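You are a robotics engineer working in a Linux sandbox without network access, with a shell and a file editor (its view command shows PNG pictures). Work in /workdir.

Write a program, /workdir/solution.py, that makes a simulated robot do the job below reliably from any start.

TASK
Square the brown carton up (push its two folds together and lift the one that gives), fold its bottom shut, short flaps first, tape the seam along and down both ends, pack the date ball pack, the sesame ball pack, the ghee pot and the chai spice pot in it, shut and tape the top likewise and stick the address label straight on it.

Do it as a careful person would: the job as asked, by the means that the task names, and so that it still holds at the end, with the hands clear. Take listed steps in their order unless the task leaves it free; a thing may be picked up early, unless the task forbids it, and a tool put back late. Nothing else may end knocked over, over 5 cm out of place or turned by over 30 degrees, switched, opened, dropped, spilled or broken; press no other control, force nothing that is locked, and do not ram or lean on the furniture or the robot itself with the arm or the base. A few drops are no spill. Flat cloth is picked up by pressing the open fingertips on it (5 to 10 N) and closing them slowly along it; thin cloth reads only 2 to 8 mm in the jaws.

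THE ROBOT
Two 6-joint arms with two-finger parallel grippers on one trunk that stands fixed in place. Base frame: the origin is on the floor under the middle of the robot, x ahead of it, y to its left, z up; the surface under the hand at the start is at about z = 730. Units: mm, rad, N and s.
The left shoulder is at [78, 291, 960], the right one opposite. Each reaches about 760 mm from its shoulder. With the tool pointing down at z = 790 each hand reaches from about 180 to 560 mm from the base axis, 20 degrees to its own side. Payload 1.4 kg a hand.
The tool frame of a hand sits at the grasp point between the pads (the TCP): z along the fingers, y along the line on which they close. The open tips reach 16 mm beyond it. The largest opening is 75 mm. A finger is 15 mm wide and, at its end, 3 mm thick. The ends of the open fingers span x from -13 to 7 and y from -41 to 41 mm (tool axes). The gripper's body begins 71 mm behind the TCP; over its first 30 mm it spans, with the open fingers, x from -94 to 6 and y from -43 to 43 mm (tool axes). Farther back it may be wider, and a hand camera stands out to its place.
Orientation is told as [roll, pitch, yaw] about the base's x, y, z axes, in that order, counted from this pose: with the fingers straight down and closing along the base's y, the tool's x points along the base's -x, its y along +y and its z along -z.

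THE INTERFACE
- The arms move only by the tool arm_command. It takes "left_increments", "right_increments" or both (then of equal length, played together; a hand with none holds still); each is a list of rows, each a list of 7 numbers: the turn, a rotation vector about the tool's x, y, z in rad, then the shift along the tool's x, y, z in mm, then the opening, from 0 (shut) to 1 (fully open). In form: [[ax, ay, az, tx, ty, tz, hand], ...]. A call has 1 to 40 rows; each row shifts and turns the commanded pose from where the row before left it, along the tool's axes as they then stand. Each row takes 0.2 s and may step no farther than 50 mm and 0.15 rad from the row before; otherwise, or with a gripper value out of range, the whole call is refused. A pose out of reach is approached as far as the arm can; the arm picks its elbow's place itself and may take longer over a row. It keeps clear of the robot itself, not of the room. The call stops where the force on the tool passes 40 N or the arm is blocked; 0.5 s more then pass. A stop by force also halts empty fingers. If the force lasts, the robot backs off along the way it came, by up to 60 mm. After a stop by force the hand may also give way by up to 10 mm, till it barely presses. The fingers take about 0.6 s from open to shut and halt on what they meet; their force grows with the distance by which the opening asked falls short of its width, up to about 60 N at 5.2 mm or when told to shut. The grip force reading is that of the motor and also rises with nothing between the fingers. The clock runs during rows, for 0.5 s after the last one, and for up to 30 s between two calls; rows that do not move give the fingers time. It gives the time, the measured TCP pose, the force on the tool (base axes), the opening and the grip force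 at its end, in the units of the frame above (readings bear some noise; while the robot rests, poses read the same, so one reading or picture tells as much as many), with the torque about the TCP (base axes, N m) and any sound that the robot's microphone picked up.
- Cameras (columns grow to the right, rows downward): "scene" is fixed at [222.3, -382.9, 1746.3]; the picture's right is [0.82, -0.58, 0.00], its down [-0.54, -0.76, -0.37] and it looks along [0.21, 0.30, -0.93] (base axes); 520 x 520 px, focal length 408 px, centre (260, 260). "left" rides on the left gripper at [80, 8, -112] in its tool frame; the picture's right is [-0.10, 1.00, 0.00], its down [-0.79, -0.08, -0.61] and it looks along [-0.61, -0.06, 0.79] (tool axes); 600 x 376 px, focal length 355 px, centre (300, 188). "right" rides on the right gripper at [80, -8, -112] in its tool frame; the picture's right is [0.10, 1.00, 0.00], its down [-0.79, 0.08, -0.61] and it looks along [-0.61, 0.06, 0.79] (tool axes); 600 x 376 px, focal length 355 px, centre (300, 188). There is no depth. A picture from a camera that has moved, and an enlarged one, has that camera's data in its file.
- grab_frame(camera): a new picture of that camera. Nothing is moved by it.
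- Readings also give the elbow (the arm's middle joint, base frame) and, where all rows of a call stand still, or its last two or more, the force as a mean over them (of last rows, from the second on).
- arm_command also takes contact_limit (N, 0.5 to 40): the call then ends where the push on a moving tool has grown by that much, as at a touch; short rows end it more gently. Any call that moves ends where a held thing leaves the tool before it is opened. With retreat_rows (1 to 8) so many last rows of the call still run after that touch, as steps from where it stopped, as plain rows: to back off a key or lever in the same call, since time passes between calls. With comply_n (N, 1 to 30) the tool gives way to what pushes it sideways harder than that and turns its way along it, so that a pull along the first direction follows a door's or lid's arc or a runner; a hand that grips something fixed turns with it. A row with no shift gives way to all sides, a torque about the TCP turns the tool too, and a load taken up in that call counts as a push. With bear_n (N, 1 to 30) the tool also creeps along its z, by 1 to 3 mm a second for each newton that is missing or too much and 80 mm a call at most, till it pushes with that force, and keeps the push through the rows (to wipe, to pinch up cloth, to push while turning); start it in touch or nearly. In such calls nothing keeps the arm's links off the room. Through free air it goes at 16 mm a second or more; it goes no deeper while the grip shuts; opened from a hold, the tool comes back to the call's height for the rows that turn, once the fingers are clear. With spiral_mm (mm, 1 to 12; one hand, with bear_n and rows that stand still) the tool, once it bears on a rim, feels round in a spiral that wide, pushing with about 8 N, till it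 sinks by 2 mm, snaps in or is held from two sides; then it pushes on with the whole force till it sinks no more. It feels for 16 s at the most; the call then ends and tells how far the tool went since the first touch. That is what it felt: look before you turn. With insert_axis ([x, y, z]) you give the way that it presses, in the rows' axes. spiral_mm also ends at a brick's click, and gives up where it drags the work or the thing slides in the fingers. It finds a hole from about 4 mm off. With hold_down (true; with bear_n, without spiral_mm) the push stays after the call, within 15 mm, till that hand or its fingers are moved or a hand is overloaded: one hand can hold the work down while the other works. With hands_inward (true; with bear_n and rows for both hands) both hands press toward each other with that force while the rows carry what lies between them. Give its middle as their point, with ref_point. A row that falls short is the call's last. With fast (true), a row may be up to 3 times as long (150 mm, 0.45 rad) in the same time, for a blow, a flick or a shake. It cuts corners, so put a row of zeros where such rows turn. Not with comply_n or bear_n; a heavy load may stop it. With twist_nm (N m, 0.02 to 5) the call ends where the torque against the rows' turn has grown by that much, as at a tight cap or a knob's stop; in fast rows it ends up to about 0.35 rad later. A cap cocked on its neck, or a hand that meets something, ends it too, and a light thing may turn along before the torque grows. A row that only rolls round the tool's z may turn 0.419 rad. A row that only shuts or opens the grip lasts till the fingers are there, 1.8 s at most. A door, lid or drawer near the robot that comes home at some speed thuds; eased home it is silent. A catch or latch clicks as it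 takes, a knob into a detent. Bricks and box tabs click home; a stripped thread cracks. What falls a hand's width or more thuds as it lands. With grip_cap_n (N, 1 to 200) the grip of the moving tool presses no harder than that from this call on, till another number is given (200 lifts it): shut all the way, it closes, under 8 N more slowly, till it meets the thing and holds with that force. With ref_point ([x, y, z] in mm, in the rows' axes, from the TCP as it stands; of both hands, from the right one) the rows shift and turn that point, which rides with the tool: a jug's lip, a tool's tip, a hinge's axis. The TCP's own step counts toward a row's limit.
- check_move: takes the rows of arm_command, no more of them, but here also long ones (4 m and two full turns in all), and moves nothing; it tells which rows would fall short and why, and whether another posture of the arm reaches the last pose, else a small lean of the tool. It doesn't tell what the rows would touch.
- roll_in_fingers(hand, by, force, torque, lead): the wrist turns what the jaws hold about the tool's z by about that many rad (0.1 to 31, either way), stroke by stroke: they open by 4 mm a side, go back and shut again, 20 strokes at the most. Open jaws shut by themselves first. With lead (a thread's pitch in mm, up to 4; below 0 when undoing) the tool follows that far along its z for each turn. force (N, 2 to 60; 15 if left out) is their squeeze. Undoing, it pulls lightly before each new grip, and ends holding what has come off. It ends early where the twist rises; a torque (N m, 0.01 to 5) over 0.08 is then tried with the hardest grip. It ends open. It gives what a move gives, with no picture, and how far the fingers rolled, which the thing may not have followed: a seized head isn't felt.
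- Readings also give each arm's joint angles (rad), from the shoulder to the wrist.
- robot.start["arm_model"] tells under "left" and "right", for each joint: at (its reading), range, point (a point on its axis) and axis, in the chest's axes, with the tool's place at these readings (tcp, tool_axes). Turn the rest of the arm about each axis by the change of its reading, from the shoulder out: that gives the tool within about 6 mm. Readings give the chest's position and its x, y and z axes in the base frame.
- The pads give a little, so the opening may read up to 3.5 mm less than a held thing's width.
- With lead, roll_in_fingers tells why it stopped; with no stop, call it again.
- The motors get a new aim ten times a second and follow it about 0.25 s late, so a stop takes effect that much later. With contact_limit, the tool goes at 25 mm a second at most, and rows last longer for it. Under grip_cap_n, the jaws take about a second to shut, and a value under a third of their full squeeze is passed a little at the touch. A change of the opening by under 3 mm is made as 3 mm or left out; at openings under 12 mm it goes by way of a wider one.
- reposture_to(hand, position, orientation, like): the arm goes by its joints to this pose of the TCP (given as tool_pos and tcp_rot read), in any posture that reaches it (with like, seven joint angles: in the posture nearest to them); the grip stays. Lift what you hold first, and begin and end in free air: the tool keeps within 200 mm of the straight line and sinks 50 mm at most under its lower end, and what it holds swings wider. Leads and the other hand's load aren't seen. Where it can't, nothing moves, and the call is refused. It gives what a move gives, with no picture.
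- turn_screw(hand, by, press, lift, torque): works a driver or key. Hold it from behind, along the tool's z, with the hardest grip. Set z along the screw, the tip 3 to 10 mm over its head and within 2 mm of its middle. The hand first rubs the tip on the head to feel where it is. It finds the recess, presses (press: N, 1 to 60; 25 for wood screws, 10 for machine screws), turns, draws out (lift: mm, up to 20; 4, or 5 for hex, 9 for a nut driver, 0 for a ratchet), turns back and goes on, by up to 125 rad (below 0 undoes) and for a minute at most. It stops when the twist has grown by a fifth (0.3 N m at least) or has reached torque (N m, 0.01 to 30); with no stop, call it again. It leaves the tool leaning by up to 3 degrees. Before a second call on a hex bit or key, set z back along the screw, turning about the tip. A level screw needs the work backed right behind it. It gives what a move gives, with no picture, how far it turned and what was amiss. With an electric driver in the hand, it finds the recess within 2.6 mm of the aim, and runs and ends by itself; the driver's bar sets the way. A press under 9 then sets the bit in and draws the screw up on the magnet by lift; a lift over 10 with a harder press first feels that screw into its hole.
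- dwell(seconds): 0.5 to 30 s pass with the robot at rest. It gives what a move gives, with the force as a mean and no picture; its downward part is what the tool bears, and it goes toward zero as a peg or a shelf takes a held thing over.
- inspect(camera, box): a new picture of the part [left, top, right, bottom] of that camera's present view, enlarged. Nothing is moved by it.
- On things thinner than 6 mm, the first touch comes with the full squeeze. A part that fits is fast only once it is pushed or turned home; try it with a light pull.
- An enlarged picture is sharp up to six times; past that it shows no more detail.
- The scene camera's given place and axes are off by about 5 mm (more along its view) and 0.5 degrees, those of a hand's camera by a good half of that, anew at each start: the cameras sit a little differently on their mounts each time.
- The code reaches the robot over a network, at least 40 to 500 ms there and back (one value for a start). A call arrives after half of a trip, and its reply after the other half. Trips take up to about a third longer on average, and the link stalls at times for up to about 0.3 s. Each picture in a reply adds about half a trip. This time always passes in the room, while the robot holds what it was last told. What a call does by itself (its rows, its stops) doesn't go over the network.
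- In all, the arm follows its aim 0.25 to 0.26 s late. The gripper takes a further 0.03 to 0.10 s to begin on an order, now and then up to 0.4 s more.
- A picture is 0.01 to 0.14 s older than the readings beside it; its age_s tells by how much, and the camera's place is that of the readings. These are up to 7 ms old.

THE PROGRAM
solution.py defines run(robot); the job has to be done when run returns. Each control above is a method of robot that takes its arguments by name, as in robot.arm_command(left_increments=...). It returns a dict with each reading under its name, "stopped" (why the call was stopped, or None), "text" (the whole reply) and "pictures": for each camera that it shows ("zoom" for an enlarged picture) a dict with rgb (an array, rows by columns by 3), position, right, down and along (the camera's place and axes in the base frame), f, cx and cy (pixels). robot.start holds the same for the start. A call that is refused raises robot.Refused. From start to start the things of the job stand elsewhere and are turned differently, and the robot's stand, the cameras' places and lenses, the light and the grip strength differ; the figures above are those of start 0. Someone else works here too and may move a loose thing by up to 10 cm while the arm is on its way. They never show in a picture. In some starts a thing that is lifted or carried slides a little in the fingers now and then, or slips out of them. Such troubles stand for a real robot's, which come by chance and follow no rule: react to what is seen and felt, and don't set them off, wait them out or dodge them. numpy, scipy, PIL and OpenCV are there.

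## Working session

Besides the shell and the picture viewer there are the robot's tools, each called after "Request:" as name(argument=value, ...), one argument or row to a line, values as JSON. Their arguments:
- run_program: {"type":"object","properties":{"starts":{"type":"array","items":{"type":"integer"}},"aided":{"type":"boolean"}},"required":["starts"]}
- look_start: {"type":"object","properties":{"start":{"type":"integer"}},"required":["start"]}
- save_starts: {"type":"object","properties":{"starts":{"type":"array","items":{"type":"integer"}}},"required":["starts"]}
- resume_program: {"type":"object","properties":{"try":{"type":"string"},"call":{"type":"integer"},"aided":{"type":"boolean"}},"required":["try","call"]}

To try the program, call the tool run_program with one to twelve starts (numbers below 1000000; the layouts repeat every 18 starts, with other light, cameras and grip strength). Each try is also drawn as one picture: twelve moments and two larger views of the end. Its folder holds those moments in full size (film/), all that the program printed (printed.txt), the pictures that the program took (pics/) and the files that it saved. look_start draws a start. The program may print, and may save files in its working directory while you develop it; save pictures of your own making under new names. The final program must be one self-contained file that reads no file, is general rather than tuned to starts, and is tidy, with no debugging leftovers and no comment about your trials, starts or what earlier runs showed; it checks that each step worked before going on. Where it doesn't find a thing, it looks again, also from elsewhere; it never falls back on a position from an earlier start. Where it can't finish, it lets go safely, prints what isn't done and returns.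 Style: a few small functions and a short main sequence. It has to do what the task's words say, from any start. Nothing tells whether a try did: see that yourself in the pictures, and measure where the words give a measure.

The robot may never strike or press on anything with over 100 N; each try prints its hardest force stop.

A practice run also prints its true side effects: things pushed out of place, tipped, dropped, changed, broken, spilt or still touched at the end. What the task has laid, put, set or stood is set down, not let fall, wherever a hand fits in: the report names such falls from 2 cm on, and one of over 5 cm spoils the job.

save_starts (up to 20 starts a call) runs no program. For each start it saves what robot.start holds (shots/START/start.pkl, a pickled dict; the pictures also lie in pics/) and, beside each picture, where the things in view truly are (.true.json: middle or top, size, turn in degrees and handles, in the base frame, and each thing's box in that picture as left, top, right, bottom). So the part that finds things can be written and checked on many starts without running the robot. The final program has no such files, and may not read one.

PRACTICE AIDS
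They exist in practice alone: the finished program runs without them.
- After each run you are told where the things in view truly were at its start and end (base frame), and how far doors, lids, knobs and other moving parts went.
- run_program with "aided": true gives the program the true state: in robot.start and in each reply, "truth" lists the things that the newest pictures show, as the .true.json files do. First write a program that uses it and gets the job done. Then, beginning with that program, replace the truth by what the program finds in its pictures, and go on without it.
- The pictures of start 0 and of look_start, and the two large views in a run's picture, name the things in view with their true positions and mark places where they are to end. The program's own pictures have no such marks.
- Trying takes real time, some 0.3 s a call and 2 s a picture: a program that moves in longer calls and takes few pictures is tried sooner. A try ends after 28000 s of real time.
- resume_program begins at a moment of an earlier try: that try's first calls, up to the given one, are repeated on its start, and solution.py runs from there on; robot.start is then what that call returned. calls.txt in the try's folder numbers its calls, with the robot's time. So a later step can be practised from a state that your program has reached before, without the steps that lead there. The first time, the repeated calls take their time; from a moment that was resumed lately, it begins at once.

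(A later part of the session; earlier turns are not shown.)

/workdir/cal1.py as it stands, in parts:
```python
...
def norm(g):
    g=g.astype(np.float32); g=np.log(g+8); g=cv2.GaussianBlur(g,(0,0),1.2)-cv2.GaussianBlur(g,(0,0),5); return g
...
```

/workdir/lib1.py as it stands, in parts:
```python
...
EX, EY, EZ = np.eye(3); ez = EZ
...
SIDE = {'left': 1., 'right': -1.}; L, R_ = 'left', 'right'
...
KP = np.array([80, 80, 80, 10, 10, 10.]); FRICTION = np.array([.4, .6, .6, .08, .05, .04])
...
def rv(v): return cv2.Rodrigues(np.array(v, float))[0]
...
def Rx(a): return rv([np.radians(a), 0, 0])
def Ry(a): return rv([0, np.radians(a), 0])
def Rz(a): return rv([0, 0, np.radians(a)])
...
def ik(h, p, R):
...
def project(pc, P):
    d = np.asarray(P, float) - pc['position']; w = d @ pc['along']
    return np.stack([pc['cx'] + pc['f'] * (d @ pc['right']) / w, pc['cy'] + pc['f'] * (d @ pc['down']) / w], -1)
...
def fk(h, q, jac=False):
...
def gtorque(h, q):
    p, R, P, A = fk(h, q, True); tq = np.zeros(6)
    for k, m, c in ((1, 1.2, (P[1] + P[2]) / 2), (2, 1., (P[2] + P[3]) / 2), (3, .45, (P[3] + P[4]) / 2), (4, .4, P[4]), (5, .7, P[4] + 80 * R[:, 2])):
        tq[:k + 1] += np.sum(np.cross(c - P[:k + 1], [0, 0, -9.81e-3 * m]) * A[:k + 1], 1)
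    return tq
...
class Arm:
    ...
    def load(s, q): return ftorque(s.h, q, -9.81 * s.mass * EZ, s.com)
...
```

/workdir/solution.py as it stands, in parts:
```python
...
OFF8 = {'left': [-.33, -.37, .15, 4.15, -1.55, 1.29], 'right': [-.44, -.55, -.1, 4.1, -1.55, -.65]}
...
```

View /workdir/v/a.png

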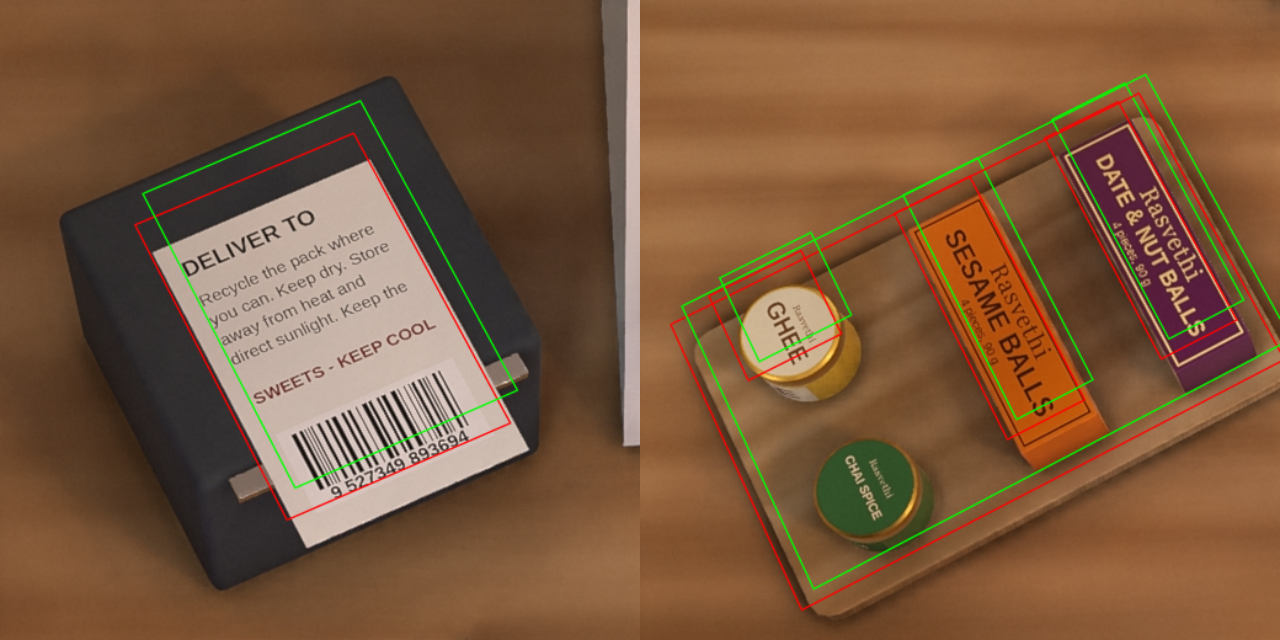

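```bash
cd /workdir && cat > cal3.py <<'EOF'
exec(open('lib1.py').read())
from rect import load
from scipy.optimize import least_squares
np.set_printoptions(precision=2)
d='runs/015_start8/'; T=pickle.load(open(d+'truth.pkl','rb'))
refs,obs=pickle.load(open('obs8.pkl','rb'))
def camR(p): return np.c_[p['right'],p['down'],p['along']]
def pr(p,c,R,P):
    d=(P-c)@R; return np.c_[p['cx']+p['f']*d[:,0]/d[:,2],p['cy']+p['f']*d[:,1]/d[:,2]]
K=[]
for ref,n,z,uv in (('label','address label',805.3,[(152,252),(371,160),(529,450),(305,547)]),('board','date ball pack',780,[(420,149),(495,120),(609,335),(532,365)]),('board','sesame ball pack',780,[(269,228),(343,194),(450,403),(375,437)])):
    p=load(d+ref); t=T[n]; uv=np.array(uv)*p['rgb'].shape[1::-1]/640
    P=np.array([np.r_[t['centre'][:2],z]+Rz(t['yaw'])@[i*t['size'][0]/2,j*t['size'][1]/2,0] for i,j in((1,1),(1,-1),(-1,-1),(-1,1))])
    u=project(p,P); u=u-u.mean(0)+uv.mean(0); K.append((p,P[[np.linalg.norm(u-x,axis=1).argmin() for x in uv]],uv))
def kres(x): return np.concatenate([((pr(p,p['position']+x[:3],rv(x[3:6])@camR(p),P)-uv)*1000/p['f']).ravel() for p,P,uv in K])
s=least_squares(lambda x:np.r_[kres(x),x/([6]*3+[.01]*3)],np.zeros(6)); print('scene',s.x[:3],np.degrees(s.x[3:]),kres(s.x).std()); x0=s.x
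def pts(A,x,name):
    s0=refs[name]; R=rv(x[3:6])@camR(s0); c=s0['position']+x[:3]
    r=np.c_[(A[:,0]-s0['cx'])/s0['f'],(A[:,1]-s0['cy'])/s0['f'],np.ones(len(A))]@R.T
    if name=='leaf': n=Rz(x[7])@Ry(x[8])@np.array([-.866,0,.5]); O=np.array([615+x[6],-280,731])
    else: n=EZ; O=EZ*(805.3 if name=='label' else 780.2)
    return c+r*(((O-c)@n)/(r@n))[:,None]
views={}
for o in obs: views.setdefault(o[0],[]).append(o)
pre={}
for n,os_ in views.items():
    _,h,q,cmd,p=os_[0][:5]; t,R=fk(h,q); pre[n]=(h,q,R.T@(p['position']-t),R.T@camR(p),gtorque(h,q),p,ik(h,*cmd)-q)
print({k:sum(o[7]==k and o[1]=='left' for o in obs) for k in refs},{k:sum(o[7]==k and o[1]=='right' for o in obs) for k in refs})
N=38
def model(x,n,dq=0):
    h,q,mc,mR,g,p,e=pre[n]; y=x[9:9+N] if h=='left' else x[9+N:]
    d=y[:6]+y[12:18]*g+y[18:24]*np.tanh(g/0.1)+y[24:30]*(q-[0,.3,1.6,.3,1.57,0])+dq
    t,R=fk(h,q+np.radians(d)); B=np.array([60,300*SIDE[h],960]); W=rv(np.radians([y[33],y[34],0])); t=B+W@(t-B)+y[30:33]; R=W@R
    return t+R@(mc+y[6:9]),R@rv(np.radians(y[9:12]))@mR,y[35:]
def vres(x,n,dq=0):
    c,R,y=model(x,n,dq); o=views[n][0]; p=dict(o[4]); p['f']*=1+y[0]/100
    u=np.vstack([pr(p,c,R,pts(o[5][::6],x,o[7])) for o in views[n]]); cc=np.array([p['cx'],p['cy']]); r2=(((u-cc)/p['f'])**2).sum(1,keepdims=True)
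    return (cc+(u-cc)*(1+y[1]/100*r2)-np.vstack([o[6][::6] for o in views[n]])).ravel()
e=1e-3
for name,gain,base,lens in (('plain',e,e,e),('gain',2,e,e),('base',e,1,e),('lens',e,e,2),('all',2,1,2)):
    sg=np.r_[[6]*3,[.01]*3,30,5,1,np.tile(np.r_[[3]*6,[3]*3,[.4]*3,[1]*6,[1]*6,[gain]*6,[8*base]*3,[base]*2,lens,lens,e],2)]
    s=least_squares(lambda z:np.r_[np.concatenate([vres(z*sg,n) for n in views]),2*z,3*kres(z*sg)],np.r_[x0,np.zeros(3+2*N)]/sg,max_nfev=8); x=s.x*sg
    print('\n'+name,'rms %.2f'%np.sqrt((s.fun**2).mean()),'k %.1f'%np.sqrt((kres(x)**2).mean()),'scene',x[:3],np.degrees(x[3:6]),x[6:9])
    for y in (x[9:9+N],x[9+N:]): print(' off',y[:6],'mount',y[6:12],'\n   flex',y[12:18],'bl',y[18:24],'\n   gain',y[24:30],'base',y[30:35],'lens',y[35:37])
EOF
time python3 cal3.py
```

```text
scene [-7.24 -4.38  9.3 ] [ 0.29 -0.54  0.44] 1.832581571298827
{'leaf': 33, 'label': 19, 'date': 12, 'ses': 7} {'leaf': 28, 'label': 10, 'date': 5, 'ses': 2}

plain rms 1.65 k 2.6 scene [-7.61 -0.15 17.78] [ 0.22 -0.21 -0.11] [-4.48  0.29  0.32]
 off [-1.01  2.13 -2.29  4.49 -1.35  0.7 ] mount [ 2.82  1.   -0.17  0.03 -0.06  0.  ] 
   flex [ 0.   -0.02  0.05  0.65  0.57  0.  ] bl [-0.    0.03 -0.25  0.22 -0.15  0.  ] 
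   gain [-0.  0.  0. -0. -0.  0.] base [ 0.  0.  0.  0. -0.] lens [0. 0.]
 off [-0.98  1.34 -1.39  4.37 -1.32 -0.83] mount [ 2.96  0.44 -0.65 -0.02  0.22  0.03] 
   flex [-0.   -0.04 -0.12  0.68  0.68  0.  ] bl [-0.    0.18 -0.16  0.06 -0.02 -0.  ] 
   gain [-0. -0.  0.  0.  0. -0.] base [ 0. -0.  0. -0. -0.] lens [-0.  0.]

gain rms 1.50 k 2.2 scene [-1.19 -2.49 15.94] [0.29 0.   0.13] [-3.5   0.45  0.43]
 off [-0.95  2.59 -3.7   4.27 -1.45  0.87] mount [ 2.79  0.18 -0.99 -0.07 -0.04  0.01] 
   flex [ 0.   -0.01  0.19  0.87 -0.16 -0.  ] bl [ 0.    0.2  -0.41  0.24 -0.22 -0.  ] 
   gain [-0.37  0.53  0.79  0.69 -0.59  0.03] base [ 0.  0.  0.  0. -0.] lens [0. 0.]
 off [-0.69 -1.72 -0.77  3.89 -1.32 -0.98] mount [ 2.73 -1.04 -0.77 -0.25  0.07  0.06] 
   flex [-0.    0.47 -0.48  1.25  1.04 -0.  ] bl [ 0.    0.45 -0.09  0.11  0.15 -0.  ] 
   gain [-0.65 -3.73  0.5   0.73  0.17 -0.03] base [ 0. -0.  0. -0. -0.] lens [0. 0.]

base rms 0.97 k 1.9 scene [-3.92 -9.43  7.63] [ 0.57 -0.4   0.5 ] [ 0.37  0.88 -0.  ]
 off [-0.92  0.23 -0.17  3.91 -1.66  1.37] mount [ 4.33 -0.57  1.63  0.05 -0.3   0.01] 
   flex [0.   0.04 0.04 0.43 0.24 0.  ] bl [-0.    0.02 -0.02  0.15  0.24  0.  ] 
   gain [-0.  0.  0. -0. -0.  0.] base [10.12 -0.58 -1.5   0.75 -0.71] lens [ 0. -0.]
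 off [ 0.32  0.23 -0.11  3.67 -1.63 -0.5 ] mount [ 2.39 -0.49 -0.71 -0.12 -0.1   0.  ] 
   flex [-0.    0.02 -0.02  0.45  0.92 -0.  ] bl [-0.    0.22 -0.01  0.17  0.05 -0.  ] 
   gain [-0. -0.  0. -0.  0.  0.] base [15.84 -8.8  -6.03  0.06 -0.88] lens [-0. -0.]

lens rms 1.64 k 2.5 scene [-8.14 -1.69 17.71] [ 0.3  -0.23 -0.08] [-4.61  0.32  0.4 ]
 off [-1.01  2.11 -2.47  4.58 -1.36  0.68] mount [ 4.76  1.48 -3.36  0.06  0.03 -0.01] 
   flex [ 0.   -0.01  0.06  0.69  0.49  0.  ] bl [-0.    0.04 -0.27  0.21 -0.13  0.  ] 
   gain [-0.  0.  0. -0. -0.  0.] base [ 0.  0.  0.  0. -0.] lens [0.93 0.27]
 off [-0.99  1.44 -1.45  4.37 -1.33 -0.81] mount [ 3.86  0.27 -1.99 -0.03  0.22  0.03] 
   flex [ 0.   -0.04 -0.12  0.68  0.64 -0.  ] bl [ 0.    0.18 -0.16  0.06 -0.02  0.  ] 
   gain [-0. -0.  0. -0.  0. -0.] base [ 0. -0.  0. -0. -0.] lens [0.02 0.99]

all rms 0.90 k 1.8 scene [-3.72 -8.9  11.87] [ 0.5  -0.31  0.51] [1.19 0.91 0.03]
 off [-0.87  2.37 -1.8   3.3  -1.73  1.42] mount [ 5.64 -0.61  1.25 -0.01 -0.24  0.02] 
   flex [ 0.   -0.11  0.21  0.81 -0.99 -0.  ] bl [ 0.    0.12 -0.2   0.13  0.08  0.  ] 
   gain [-0.23  1.33  0.54  0.55 -0.88 -0.01] base [ 6.62  1.    3.32  0.68 -0.67] lens [ 0.36 -0.05]
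 off [ 0.33 -0.98 -0.67  4.07 -1.64 -0.52] mount [ 1.99 -0.74 -0.77 -0.13 -0.08  0.01] 
   flex [ 0.    0.2  -0.07  0.37  1.42 -0.  ] bl [-0.    0.34 -0.07  0.18  0.14 -0.  ] 
   gain [ 0.04 -0.94  0.52  0.3   0.45  0.06] base [ 15.33 -10.21  -7.06  -0.02  -0.82] lens [-0.25 -0.23]
real	0m36.306s
user	0m39.493s
sys	0m0.096s
```

```bash
cd /workdir && sed -n '1,/^N=38/p' cal3.py > cal4.py && cat >> cal4.py <<'EOF'
x=np.r_[-3.92,-9.43,7.63,np.radians([.57,-.4,.5]),.37,.88,0]
out=[]
for n in views:
    h,q,mc,mR,g,p,e=pre[n]; t,R=fk(h,q); P=np.vstack([pts(o[5],x,o[7]) for o in views[n]]); U=np.vstack([o[6] for o in views[n]])
    def f(z): M=rv(np.radians(z[3:]))@R; return np.r_[(pr(p,t+z[:3]+M@mc,M@mR,P)-U).ravel()/.15,z/([30]*3+[8]*3)]
    s=least_squares(f,np.zeros(6)); sd=np.sqrt(np.diag(np.linalg.inv(s.jac.T@s.jac)))
    A=Rz(np.degrees(-SIDE[h]*q[0])); th=np.degrees(q[1]+q[2]+q[3])-90
    if sd[:3].max()<1.5: out.append((h,th,A.T@s.x[:3],A.T@s.x[3:],q,np.sqrt((s.fun[:-6]**2).mean())*.15,''.join(o[7][:2] for o in views[n]),e))
np.set_printoptions(precision=1)
for o in sorted(out,key=lambda o:o[:2]): print(o[0][0],'th%3.0f lat%4.0f roll%5.0f az%4.0f'%(o[1],np.degrees(o[4][4])-90,np.degrees(o[4][5]),np.degrees(o[4][0])),'q1%4.0f'%np.degrees(o[4][1]),o[2],o[3],'%.2f'%o[5],o[6])
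EOF
python3 cal4.py
```

```text
scene [-7.24 -4.38  9.3 ] [ 0.29 -0.54  0.44] 1.832581571298827
{'leaf': 33, 'label': 19, 'date': 12, 'ses': 7} {'leaf': 28, 'label': 10, 'date': 5, 'ses': 2}
l th 21 lat  19 roll  -51 az  37 q1 -10 [ -0.7   8.3 -24.4] [-1.   4.2 -0.4] 0.11 lela
l th 21 lat -30 roll   81 az  33 q1  35 [  0.4   8.6 -17.7] [-0.6  5.6  0.3] 0.12 le
l th 28 lat -22 roll   79 az  30 q1  -5 [ -0.9   4.7 -16.6] [-0.9  5.1  0.6] 0.08 le
l th 29 lat -33 roll   42 az  33 q1  11 [ -5.    7.  -17.2] [-0.9  5.4  0.6] 0.07 le
l th 30 lat -12 roll   48 az  39 q1   9 [ -5.2   5.3 -21.9] [-0.9  5.1  0.7] 0.12 lela
l th 33 lat -13 roll   69 az  39 q1  -3 [ -4.5   4.8 -18.8] [-0.9  5.1  0.6] 0.08 le
l th 34 lat -10 roll  -73 az  23 q1  16 [ -2.9  11.  -23.1] [-1.4  5.   0.4] 0.16 lela
l th 35 lat -26 roll   79 az  37 q1  31 [ -2.4   5.9 -18.1] [-0.6  5.6  0.6] 0.14 le
l th 36 lat -33 roll    5 az  39 q1  -1 [ -8.7   6.9 -19.3] [-0.9  5.4  0.7] 0.14 le
l th 36 lat  33 roll  -92 az  57 q1 -51 [ -4.3   9.2 -17.7] [-1.3  4.1 -0.2] 0.12 leladase
l th 42 lat   2 roll   57 az  50 q1   8 [ -7.3   4.5 -21.9] [-0.8  4.9  0.9] 0.09 lela
l th 46 lat -31 roll  -67 az   4 q1   9 [ -5.1   5.1 -16.4] [-1.5  5.1  0.6] 0.14 lelada
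l th 47 lat -20 roll   34 az  39 q1  19 [ -7.8   5.1 -16.2] [-0.8  5.3  1.2] 0.11 lela
l th 47 lat -16 roll  -32 az   9 q1  12 [ -7.9   5.  -15.7] [-1.5  4.6  1.1] 0.07 le
l th 48 lat -35 roll   35 az  22 q1  23 [ -6.2   5.9 -10.3] [-0.9  5.3  1.2] 0.10 le
l th 49 lat  42 roll  -41 az  71 q1  15 [-16.3  16.1 -18.4] [-1.1  4.4  0.2] 0.12 le
l th 49 lat  -2 roll    8 az  40 q1   2 [-10.2   2.1 -17. ] [-1.   4.6  1. ] 0.10 lela
l th 49 lat -40 roll   -6 az  13 q1  10 [ -7.4   3.1 -11.1] [-1.1  5.1  1. ] 0.13 lela
l th 59 lat -41 roll  -85 az   2 q1 -16 [ -5.    3.1 -13.1] [-1.4  5.   0.9] 0.09 le
l th 69 lat -21 roll  -39 az  17 q1  32 [-11.1   4.   -8.1] [-1.1  4.7  1.6] 0.11 lela
l th 69 lat -39 roll   53 az  21 q1  30 [-3.8  4.  -3.5] [-0.5  5.2  1.7] 0.12 lelada
l th 70 lat  -1 roll   64 az  29 q1   9 [-8.3  2.3 -8.9] [-0.7  4.2  1.8] 0.07 dase
l th 71 lat -32 roll   11 az  19 q1  12 [-8.6  0.1 -3.5] [-0.8  4.9  1.7] 0.08 leda
l th 78 lat  17 roll   79 az  38 q1  10 [-7.9  2.4 -9.3] [-0.8  4.1  1.9] 0.09 ladase
l th 79 lat -28 roll  -13 az  -7 q1   8 [-10.6  -3.7   0.8] [-1.2  4.4  1.9] 0.09 lelada
l th 80 lat  21 roll   86 az  57 q1   9 [ -9.6   3.7 -12.2] [-0.4  4.4  2.1] 0.16 ledase
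l th 82 lat -38 roll  -78 az   4 q1  46 [-8.3  6.4 -5.3] [-1.   5.   1.8] 0.12 lela
l th 83 lat   9 roll   55 az  31 q1   6 [-9.  -1.  -4.9] [-0.7  3.9  2.1] 0.09 dase
l th 84 lat -38 roll -100 az   2 q1  42 [-5.6  7.4 -6.1] [-1.1  5.2  1.8] 0.17 lelada
l th 84 lat -33 roll  -21 az   6 q1  26 [-7.5  0.7  0.3] [-0.8  4.5  2.1] 0.07 le
l th 85 lat -40 roll  -22 az  -4 q1  38 [-7.3  1.3  2.4] [-1.   4.7  2. ] 0.11 lela
l th 86 lat -40 roll  -65 az  -3 q1  16 [-8.   2.4 -1.9] [-1.1  4.7  2. ] 0.11 lela
l th 91 lat -41 roll    6 az  -7 q1  20 [-4.  -2.   6.3] [-0.7  4.4  2.3] 0.10 leladase
l th 92 lat -42 roll  -16 az   7 q1  42 [-5.4  1.5  2.2] [-0.6  4.5  2. ] 0.09 lela
l th 94 lat -45 roll  -30 az  -5 q1  63 [-13.1   2.8  -2.1] [-0.7  6.7  2.3] 0.13 le
l th 99 lat -37 roll   -0 az -15 q1  18 [-4.2 -3.4  8.6] [-0.7  4.1  2.5] 0.10 ledase
r th 17 lat  15 roll  -66 az  10 q1  -3 [  9.3  -7.8 -18.4] [0.2 4.1 2.1] 0.13 le
r th 23 lat -35 roll   14 az -13 q1 -61 [  3.1  -1.3 -14.7] [0.5 2.8 1.9] 0.12 le
r th 29 lat   9 roll  -10 az   3 q1   4 [  3.6  -3.9 -17.9] [0.5 3.9 2.1] 0.17 le
r th 30 lat -42 roll   19 az -10 q1 -49 [  0.9  -3.  -12. ] [0.7 3.2 1.8] 0.13 le
r th 36 lat -32 roll   34 az   1 q1 -27 [ -1.4  -3.7 -12.2] [0.6 3.2 1.8] 0.12 le
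r th 38 lat  10 roll   25 az  25 q1 -18 [ -4.7  -7.2 -15.8] [0.4 3.7 2. ] 0.14 lela
r th 40 lat  32 roll   -5 az  33 q1 -16 [ -2.9  -9.5 -14.8] [0.6 4.  2.1] 0.12 le
r th 43 lat -40 roll   55 az -25 q1 -24 [ 2.6  2.5 -8.9] [1.2 3.3 1.6] 0.11 le
r th 44 lat  -0 roll  -54 az   2 q1 -30 [  2.5  -4.8 -14. ] [1.  3.7 1.9] 0.12 le
r th 44 lat  48 roll  -39 az  43 q1 -12 [ -1.8 -13.8 -11.9] [0.7 4.3 1.8] 0.14 le
r th 44 lat  30 roll    5 az  23 q1   5 [ -1.4  -6.4 -13.8] [0.8 4.  2. ] 0.16 le
r th 46 lat  40 roll   51 az  28 q1 -33 [ -1.6  -6.9 -16. ] [0.8 3.8 1.8] 0.13 le
r th 48 lat  17 roll   44 az  32 q1 -33 [ -9.5  -7.6 -12.9] [0.6 3.7 1.8] 0.11 lela
r th 49 lat  -3 roll   70 az   1 q1  -5 [ -1.1  -0.9 -12.1] [0.9 3.4 1.7] 0.12 le
r th 54 lat -30 roll   24 az   4 q1 -14 [-4.  -6.6 -7.3] [1.1 3.1 1.7] 0.12 lela
r th 56 lat -55 roll   27 az -27 q1 -44 [ 2.  -0.9 -2.6] [1.5 3.2 1.4] 0.08 le
r th 60 lat   7 roll   11 az  58 q1   4 [-15.1  -8.6 -10.2] [0.4 4.3 1.6] 0.11 ladase
r th 61 lat -31 roll  -31 az  14 q1  -8 [-4.8 -6.8 -5.6] [0.7 3.4 1.3] 0.09 lada
r th 62 lat -42 roll   -5 az -14 q1   5 [ 0.8 -3.4 -4.5] [1.5 3.4 1.3] 0.14 le
r th 69 lat  46 roll   67 az  60 q1  10 [-12.6  -9.4 -12.7] [0.8 4.4 1.2] 0.11 le
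r th 70 lat  19 roll   10 az  21 q1   2 [-5.9 -6.3 -6.4] [1.3 3.6 1.5] 0.12 lela
r th 70 lat  22 roll   70 az  18 q1 -20 [-5.6 -3.2 -7.7] [1.4 3.5 1.5] 0.14 le
r th 71 lat  20 roll   -2 az  60 q1  24 [-14.2  -8.7  -7.3] [0.8 4.4 1.3] 0.11 ladase
r th 76 lat  13 roll  -47 az  19 q1  27 [-2.4 -7.8 -5.1] [1.6 3.8 1.2] 0.22 le
r th 76 lat   4 roll   92 az  19 q1  27 [-4.8 -4.6 -5.2] [1.2 3.4 1. ] 0.22 le
r th 79 lat  -7 roll  -51 az   3 q1  22 [-0.4 -4.7 -2.7] [1.5 3.6 1.1] 0.17 lela
r th 80 lat -31 roll  -57 az  15 q1   7 [-3.  -8.7 -0.3] [0.8 3.6 0.6] 0.12 lada
r th 82 lat  38 roll   64 az  36 q1  12 [-7.1 -8.4 -6.6] [1.3 3.8 0.8] 0.13 le
r th 84 lat  28 roll   83 az  29 q1  18 [-6.5 -5.4 -5.8] [1.3 3.6 0.7] 0.15 le
r th 87 lat -46 roll  -59 az  -8 q1   7 [ 2.4 -4.6  0.4] [1.5 3.1 0.8] 0.15 lelada
r th 95 lat  43 roll   98 az  51 q1   3 [-9.7 -8.4 -5.7] [1.2 3.7 0.3] 0.15 le
r th100 lat  43 roll   74 az  39 q1  52 [-5.1 -6.9 -3.9] [1.4 3.6 0.3] 0.15 le
```

```bash
cd /workdir && sed -n '1,/^N=38/p' cal3.py > cal5.py && cat >> cal5.py <<'EOF'
import sys
G=dict(off=[3]*6,mount=[3]*3+[.4]*3,flex=[1]*6,bl=[1]*6,base=[12]*3,tilt=[1]*2,e=[.5]*6,link=[3]*4,twist=[.5]*4,tool=[.01]*3)
I={};k=0
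for g in G: I[g]=slice(k,k+len(G[g])); k+=len(G[g])
N=k
def model(x,n):
    h,q,mc,mR,g,p,e=pre[n]; y=x[9:9+N] if h=='left' else x[9+N:]; Y={a:y[b] for a,b in I.items()}
    q=q+np.radians(Y['off']+Y['flex']*g+Y['bl']*np.tanh(g/0.1)+Y['e']*np.tanh(e*KP/FRICTION*2)); s=SIDE[h]; l=Y['link']; w=Y['twist']
    R=rv(np.radians([*Y['tilt'],0]))@Rz(np.degrees(-s*q[0])); t=np.array([60,300*s,960.])+Y['base']+R@[20,l[3],0]
    R=R@Rx(w[0])@rv([0,q[1],0]); t=t+R@[0,0,264+l[0]]; R=R@Rz(w[1])@rv([0,q[2]-np.pi/2,0]); t=t+R@[245+l[1],0,60]; R=R@Rx(w[2])@rv([0,q[3],0]); t=t+R@[74+l[2],0,0]
    R=R@Rx(w[3])@rv([0,0,s*(q[4]-np.pi/2)])@rv([-s*q[5],0,0]); t=t+R@[166.3,0,-44]; R=R@np.array([[0,0,1],[0,1,0],[-1,0,0.]])
    return t+R@(mc+Y['mount'][:3]),R@rv(np.radians(Y['mount'][3:]))@mR
def vres(x,n):
    c,R=model(x,n); p=views[n][0][4]
    return np.concatenate([(pr(p,c,R,pts(o[5][::8],x,o[7]))-o[6][::8]).ravel() for o in views[n]])
for use in sys.argv[1:]:
    use=['off','mount','flex']+use.split(',')
    sg=np.r_[[6]*3,[.01]*3,30,5,1,np.tile(np.concatenate([np.array(G[g])*(g in use) for g in G]),2)]; m=sg>0
    def X(z): x=np.zeros(len(sg)); x[m]=z*sg[m]; return x
    s=least_squares(lambda z:np.r_[np.concatenate([vres(X(z),n) for n in views]),z,2*kres(X(z))],np.r_[x0,np.zeros(3+2*N)][m]/sg[m],max_nfev=6); x=X(s.x)
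    print('\n',use[3:],'rms %.2f'%np.sqrt((np.concatenate([vres(x,n) for n in views])**2).mean()),'k %.1f'%np.sqrt((kres(x)**2).mean()),'scene',x[:3],np.degrees(x[3:6]),x[6:9])
    for y in (x[9:9+N],x[9+N:]): print('  ',' '.join(f'{g}{y[I[g]]}' for g in use))
EOF
time python3 cal5.py base base,bl base,bl,e base,bl,e,tilt base,bl,e,link,twist,tilt | sed 's/  */ /g'
```

```text
scene [-7.24 -4.38 9.3 ] [ 0.29 -0.54 0.44] 1.832581571298827
{'leaf': 33, 'label': 19, 'date': 12, 'ses': 7} {'leaf': 28, 'label': 10, 'date': 5, 'ses': 2}

 ['base'] rms 0.90 k 1.9 scene [ 8.42 -4.25 16.4 ] [0.22 0.34 0.57] [-1.21 0.68 0.82]
 off[-1. 0.24 -0.22 4.07 -1.7 1.35] mount[ 3.72 -0.4 2.37 0.01 -0.25 0.12] flex[-0. 0.05 0.02 0.65 1.38 -0. ] base[11.98 1.11 1.8 ]
 off[ 0.76 0.24 -0.02 3.88 -1.57 -0.58] mount[ 2.29 -0.7 -1.59 -0.12 -0.08 0.03] flex[-0. 0.04 -0.06 0.47 0.88 -0. ] base[ 19.61 -13.04 1.87]

 ['base', 'bl'] rms 0.82 k 1.9 scene [ 9.9 -4.89 15.37] [0.26 0.39 0.58] [-1.54 0.77 0.86]
 off[-0.93 0.24 0.01 3.79 -1.63 1.35] mount[ 4.02 -0.63 2.96 0.01 -0.29 0.05] flex[-0. 0.05 0.01 0.62 0.75 0. ] base[12.37 1.07 3.16] bl[-0. 0. 0. 0.19 0.21 0. ]
 off[ 0.74 -0.16 -0.1 3.75 -1.58 -0.54] mount[ 2.21 -0.37 -1.23 -0.09 -0.09 0.01] flex[ 0. 0.04 0.01 0.41 0.9 -0. ] base[ 20.46 -12.24 1.99] bl[-0. 0.22 -0.01 0.14 0.04 0. ]

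 ['base', 'bl', 'e'] rms 0.65 k 2.0 scene [ 9.98 -4.85 15.27] [0.26 0.4 0.58] [-1.45 0.75 0.88]
 off[-0.9 0.44 -0.04 3.79 -1.66 1.34] mount[ 4.01 -0.89 2.66 -0.02 -0.25 0.02] flex[0. 0.05 0.01 0.59 0.96 0. ] base[12.43 1.47 4.01] bl[-0. -0.04 -0. 0.14 0.17 0. ] e[-0.13 -0.04 0.01 0.01 -0.04 -0.06]
 off[ 0.69 0.28 -0.42 3.86 -1.59 -0.6 ] mount[ 2.38 -0.52 -1.84 -0.13 -0.09 0.05] flex[ 0. 0.03 0.01 0.3 0.54 -0. ] base[ 19.84 -12.17 1.65] bl[-0. 0.19 -0.05 0.13 0.11 -0. ] e[-0.14 -0.04 0.01 0.02 -0.03 0.02]

 ['base', 'bl', 'e', 'tilt'] rms 0.57 k 1.9 scene [ -2.27 -11.93 6.59] [ 0.7 -0.35 0.56] [ 0.89 0.99 -0. ]
 off[-0.91 0.42 -0.03 3.83 -1.68 1.41] mount[ 4.16 -0.94 1.89 0.02 -0.26 -0. ] flex[ 0. 0.05 0.03 0.45 0.74 -0. ] base[10.48 -0.73 -0.93] bl[-0. -0.03 -0. 0.13 0.19 0. ] e[-0.13 -0.04 0. 0.01 -0.03 -0.07] tilt[ 0.73 -0.94]
 off[ 0.38 0.56 -0.43 3.77 -1.65 -0.51] mount[ 2.57 -0.51 -1.2 -0.14 -0.14 0.02] flex[ 0. 0.01 -0. 0.34 0.59 0. ] base[16.29 -9.47 -8.21] bl[ 0. 0.19 -0.05 0.16 0.1 -0. ] e[-0.14 -0.04 0.01 0.04 -0.02 0.01] tilt[ 0.19 -0.96]

 ['base', 'bl', 'e', 'link', 'twist', 'tilt'] rms 0.49 k 1.8 scene [-3.99 -9.7 11.98] [ 0.53 -0.33 0.54] [ 1.88 0.93 -0.01]
 off[-0.47 0.3 -0.08 3.9 -1.61 1.47] mount[ 5.35 -1.02 2.27 0.04 -0.29 -0.01] flex[ 0. 0.04 0.06 0.33 0.89 -0. ] base[ 8.6 0.96 -0.25] bl[ 0. 0.15 -0.01 0.15 0.12 -0. ] e[-0.1 -0.02 0.02 0.01 -0.03 -0.04] link[2.65 2.2 0.47 0.41] twist[-0.12 0.39 -0.08 0.01] tilt[ 0.71 -0.96]
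 off[ 0.31 0.3 -0.71 4.09 -1.79 -0.5 ] mount[ 3.06 -0.46 -1.17 -0.13 -0.1 0.01] flex[-0. 0.03 0.05 0.2 0.53 0. ] base[ 13.88 -11.64 -7.99] bl[ 0. 0.22 -0.08 0.19 0.12 -0. ] e[-0.14 -0.03 0.01 0.01 -0.03 0. ] link[2.32 2.89 0.27 0.32] twist[-0.13 -0.04 -0.02 -0.04] tilt[ 0.12 -0.98]
real	0m29.227s
user	0m31.834s
sys	0m0.083s
```

```bash
cd /workdir
for r in 021 022; do sed -n '/^def run/,$p' runs/${r}_start8/solution.py; grep -v '^  !!' runs/${r}_start8/printed.txt | cut -c1-130 | head -40; done
```

```text
def run(robot):
    b = Bot(robot, OFF8); l, r = b.L, b.R
    G = Rz(-14); u = G @ [0, -1, 0]; A = np.array([397, -88, 730.]) - 110 * u; C = A + 370 * u; B = A + 220 * u + 4 * ez
    RL = G @ Rx(-20) @ Ry(-10) @ R0; RR = lambda t: G @ Rx(t) @ R0
    l.use([-3, -3, 16]); r.use([-3, -20, 16])
    b.play({l: [dict(p=A - 12 * u + 90 * ez, R=RL, g=0)], r: [dict(p=C + 12 * u + 90 * ez, R=RR(20), g=40 / 75)]})
    b.play({l: [dict(p=A - 12 * u + 12 * ez)], r: [dict(p=C + 12 * u + 20 * ez)]}); b.settle(l, r)
    b.play({l: [dict(p=A - 8 * u + 4.5 * ez)], r: [dict(p=C + 8 * u + 10.5 * ez)]}, step=4); b.settle(l, r); b.show(l); b.show(r)
    b.play({l: [dict(p=A + 4.5 * ez, F=3 * u)], r: [dict(p=C + 10.5 * ez, F=-3 * u)]}, step=3); b.show(l); b.show(r)
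    def at(t, fr, ft, tilt=20, left=True):
        c, s = arc(t); rad = c * u + s * ez; tan = -s * u + c * ez; F = -fr * rad + ft * tan
        o = {r: [dict(p=B + 150 * rad + ez, F=F, R=RR(tilt))]}
        if left: o[l] = [dict(F=-2 * ez - (F @ u) * u)]
        return o
    for t, fr, ft, tl in ((2, 18, 0, 20), (10, 18, 1, 20), (20, 14, 1.5, 20), (35, 9, 2, 20), (55, 7, 2.5, 10), (75, 10, 3, 0)):
        b.play(at(t, fr, ft, tl), step=5); b.show(l); b.show(r)
        if t in (10, 35, 75): look(b, name=f'a{t}', tag=t)
    b.keep()
7  l [427.3  27.2 735.1] e [1.8 0.7 0.6] [-0.1  0.2  0.4] F [ 0.3 -0.7 -1.6] o 0.0
7  r [ 332.  -346.9  740.6] e [-0.1  1.1  0.1] [ 0.2 -0.   0.1] F [ 0.   0.2 -1.5] o 40.2
8  l [422.3  13.2 737.5] e [-1.3 -5.5  3. ] [-1.1  0.3 -0.4] F [-0.2 -2.4 -1. ] o 0.0
8  r [ 333.7 -336.7  740.3] e [-0.4  3.6 -0.2] [ 1.  0. -0.] F [ 0.5  2.1 -0.3] o 40.2
9  l [425.8  17.1 733.7] e [ 2.2 -1.7 -0.8] [-0.1 -0.6 -0.8] F [ -4.8 -17.3  -0.7] o 0.0
9  r [ 332.2 -340.9  739.5] e [-1.9 -0.7 -0.7] [0.1 0.5 0.3] F [ 4.6 17.8 -0.7] o 41.3
10  l [425.7  17.5 734. ] e [ 2.1 -1.3 -0.5] [-0.  -0.7 -0.8] F [ -4.8 -17.4  -0.8] o 0.0
10  r [ 331.8 -339.1  755.2] e [-2.9 -1.1 -5.8] [0.1 0.4 0.3] F [ 4.  16.9  1.4] o 41.3
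  T 10 C[397, -82, 732] y-103 t0 bB0 bT0 bW172 fB0 fT0 lB0 lT0 lW8 rB-0
12  l [422.1  16.7 732.5] e [-1.5 -2.  -2. ] [-0.4  0.3 -0.5] F [ -3.2 -12.7  -1.1] o 0.0
12  r [ 335.9 -333.9  779.1] e [-0.4 -2.4 -7.2] [-0.2 -0.2  0.2] F [ 2.6 12.7  1. ] o 41.0
13  l [420.4  16.3 732. ] e [-3.2 -2.4 -2.5] [-0.5  0.6 -0.4] F [-1.8 -7.4 -1.2] o 0.0
13  r [ 342.3 -315.1  815.6] e [ 1.7 -1.2 -5.4] [-0.  -0.1  0.3] F [ 1.7  7.7 -0.6] o 40.6
  T 35 C[399, -82, 732] y-103 t0 bB0 bT0 bW148 fB0 fT0 lB0 lT0 lW32 rB-0
15  l [419.7  17.  731.7] e [-3.9 -1.8 -2.8] [-0.3  1.  -0.2] F [-0.8 -5.3 -1.5] o 0.0
15  r [ 351.2 -280.6  854.9] e [ 1.7 -2.4 -2.9] [-0.1 -0.3 -0. ] F [ 1.4  6.  -3.2] o 40.6
16  l [419.7  15.6 732.3] e [-3.9 -3.2 -2.2] [-0.4  0.9 -0.4] F [-0.7 -4.6 -1.4] o 0.0
16  r [ 368.2 -213.   883.9] e [ 7.2 19.4  4. ] [ 4.9 -1.7  0.1] F [  2.    2.4 -11.1] o 40.6
  T 75 C[399, -83, 733] y-103 t1 bB0 bT0 bW96 fT0 lB0 lT0 lW84 rB-0 rW84
KEPT 17
def run(robot):
    b = Bot(robot, OFF8); b.restore('/workdir/runs/021_start8/st17.pkl'); l, r = b.L, b.R
    G = Rz(-13); u = G @ [0, -1, 0]; A = np.array([399, -83, 730.]) - 110 * u; B = A + 220 * u + 4 * ez
    def at(t, fr, ft):
        c, s = arc(t); rad = c * u + s * ez; tan = -s * u + c * ez; F = -fr * rad + ft * tan
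        return {r: [dict(p=B + 150 * rad + ez, F=F)]}
    b.play(at(86, 12, 2)); b.go(l, A - 15 * u + 15 * ez, F=0, step=6); b.go(l, A - 60 * u + 90 * ez); b.go(l, [300, 250, 950]); b.show(r)
    for t in (95, 105, 115, 125, 130):
        b.play(at(t, 10, 1.5), step=5); b.show(r)
    look(b, name='a', tag=t); b.keep()
    for t, fr, ft in ((120, 6, .8), (110, 5, .5), (100, 4, 0), (90, 3, 0)):
        b.play(at(t, fr, ft), step=5); b.show(r)
    look(b, tag=t)
    b.go(r, r.des[0] + 25 * ez + 15 * u, F=0, step=3); b.go(r, r.des[0] + 50 * ez + 15 * u); look(b, name='b', tag='free')
    robot.dwell(seconds=10); b.n += 1; look(b, tag='10 s'); b.keep()
21  r [ 375.1 -185.9  885.5] e [ 3.2 14.4  0.9] [ 4.2 -1.1  0.3] F [  1.6   0.5 -12.4] o 40.6
22  r [ 381.1 -162.7  883.2] e [ 4.  14.7 -1.2] [ 4.1 -0.8  0.2] F [ 0.9 -1.9 -9.7] o 40.6
23  r [ 387.  -141.   877.1] e [ 4.  11.4 -2.8] [ 3.3 -0.4 -0.1] F [ 0.6 -3.1 -9.2] o 40.6
24  r [ 385.6 -127.9  859.7] e [ -2.9   0.5 -11.3] [0.5 1.2 0.4] F [ 0.2 -3.4 -5.3] o 40.2
25  r [ 385.5 -126.4  850.1] e [ -8.1 -20.   -7.8] [-3.6  2.5  0.4] F [-0.1 -2.  -6.4] o 40.2
26  r [ 386.5 -125.   850.9] e [ -9.4 -28.8   1. ] [-5.1  2.8  0.4] F [-0.1 -1.6 -9.7] o 39.8
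  T 130 C[387, -124, 732] y-102 t0 bB0 bT-1 bW45 fB0 fT0 lW135 rB-0 rT-0 rW135
KEPT 27
28  r [ 386.2 -129.2  851.1] e [ -5.  -12.1 -13.8] [-3.3  2.   0.1] F [ 0.1 -0.3 -0.4] o 40.2
29  r [ 382.3 -146.7  864.1] e [ -3.4  -6.5 -11.8] [-2.2  1.3 -0.1] F [ 0.1 -0.  -0.1] o 40.2
30  r [ 379.2 -166.1  874.4] e [-0.9 -1.3 -8.3] [-0.9  0.9  0.1] F [ 0.2 -0.3 -0.6] o 40.2
31  r [ 373.6 -187.1  881.5] e [-0.6  3.1 -3.5] [ 0.3  0.8 -0.1] F [ 0.6 -0.4 -2. ] o 40.2
  T 90 C[387, -124, 732] y-102 t0 bB0 bT-1 bW71 fB0 fT0 lW109 rB-0 rT-0 rW109
  T free C[387, -124, 732] y-102 t0 bB0 bT-1 bW91 fT0 lT1 lW89 rB-0 rW89
  T 10 s C[387, -124, 732] y-102 t0 bB0 bT-1 bW91 fT0 lT1 lW89 rB-0 rW89
KEPT 37
```

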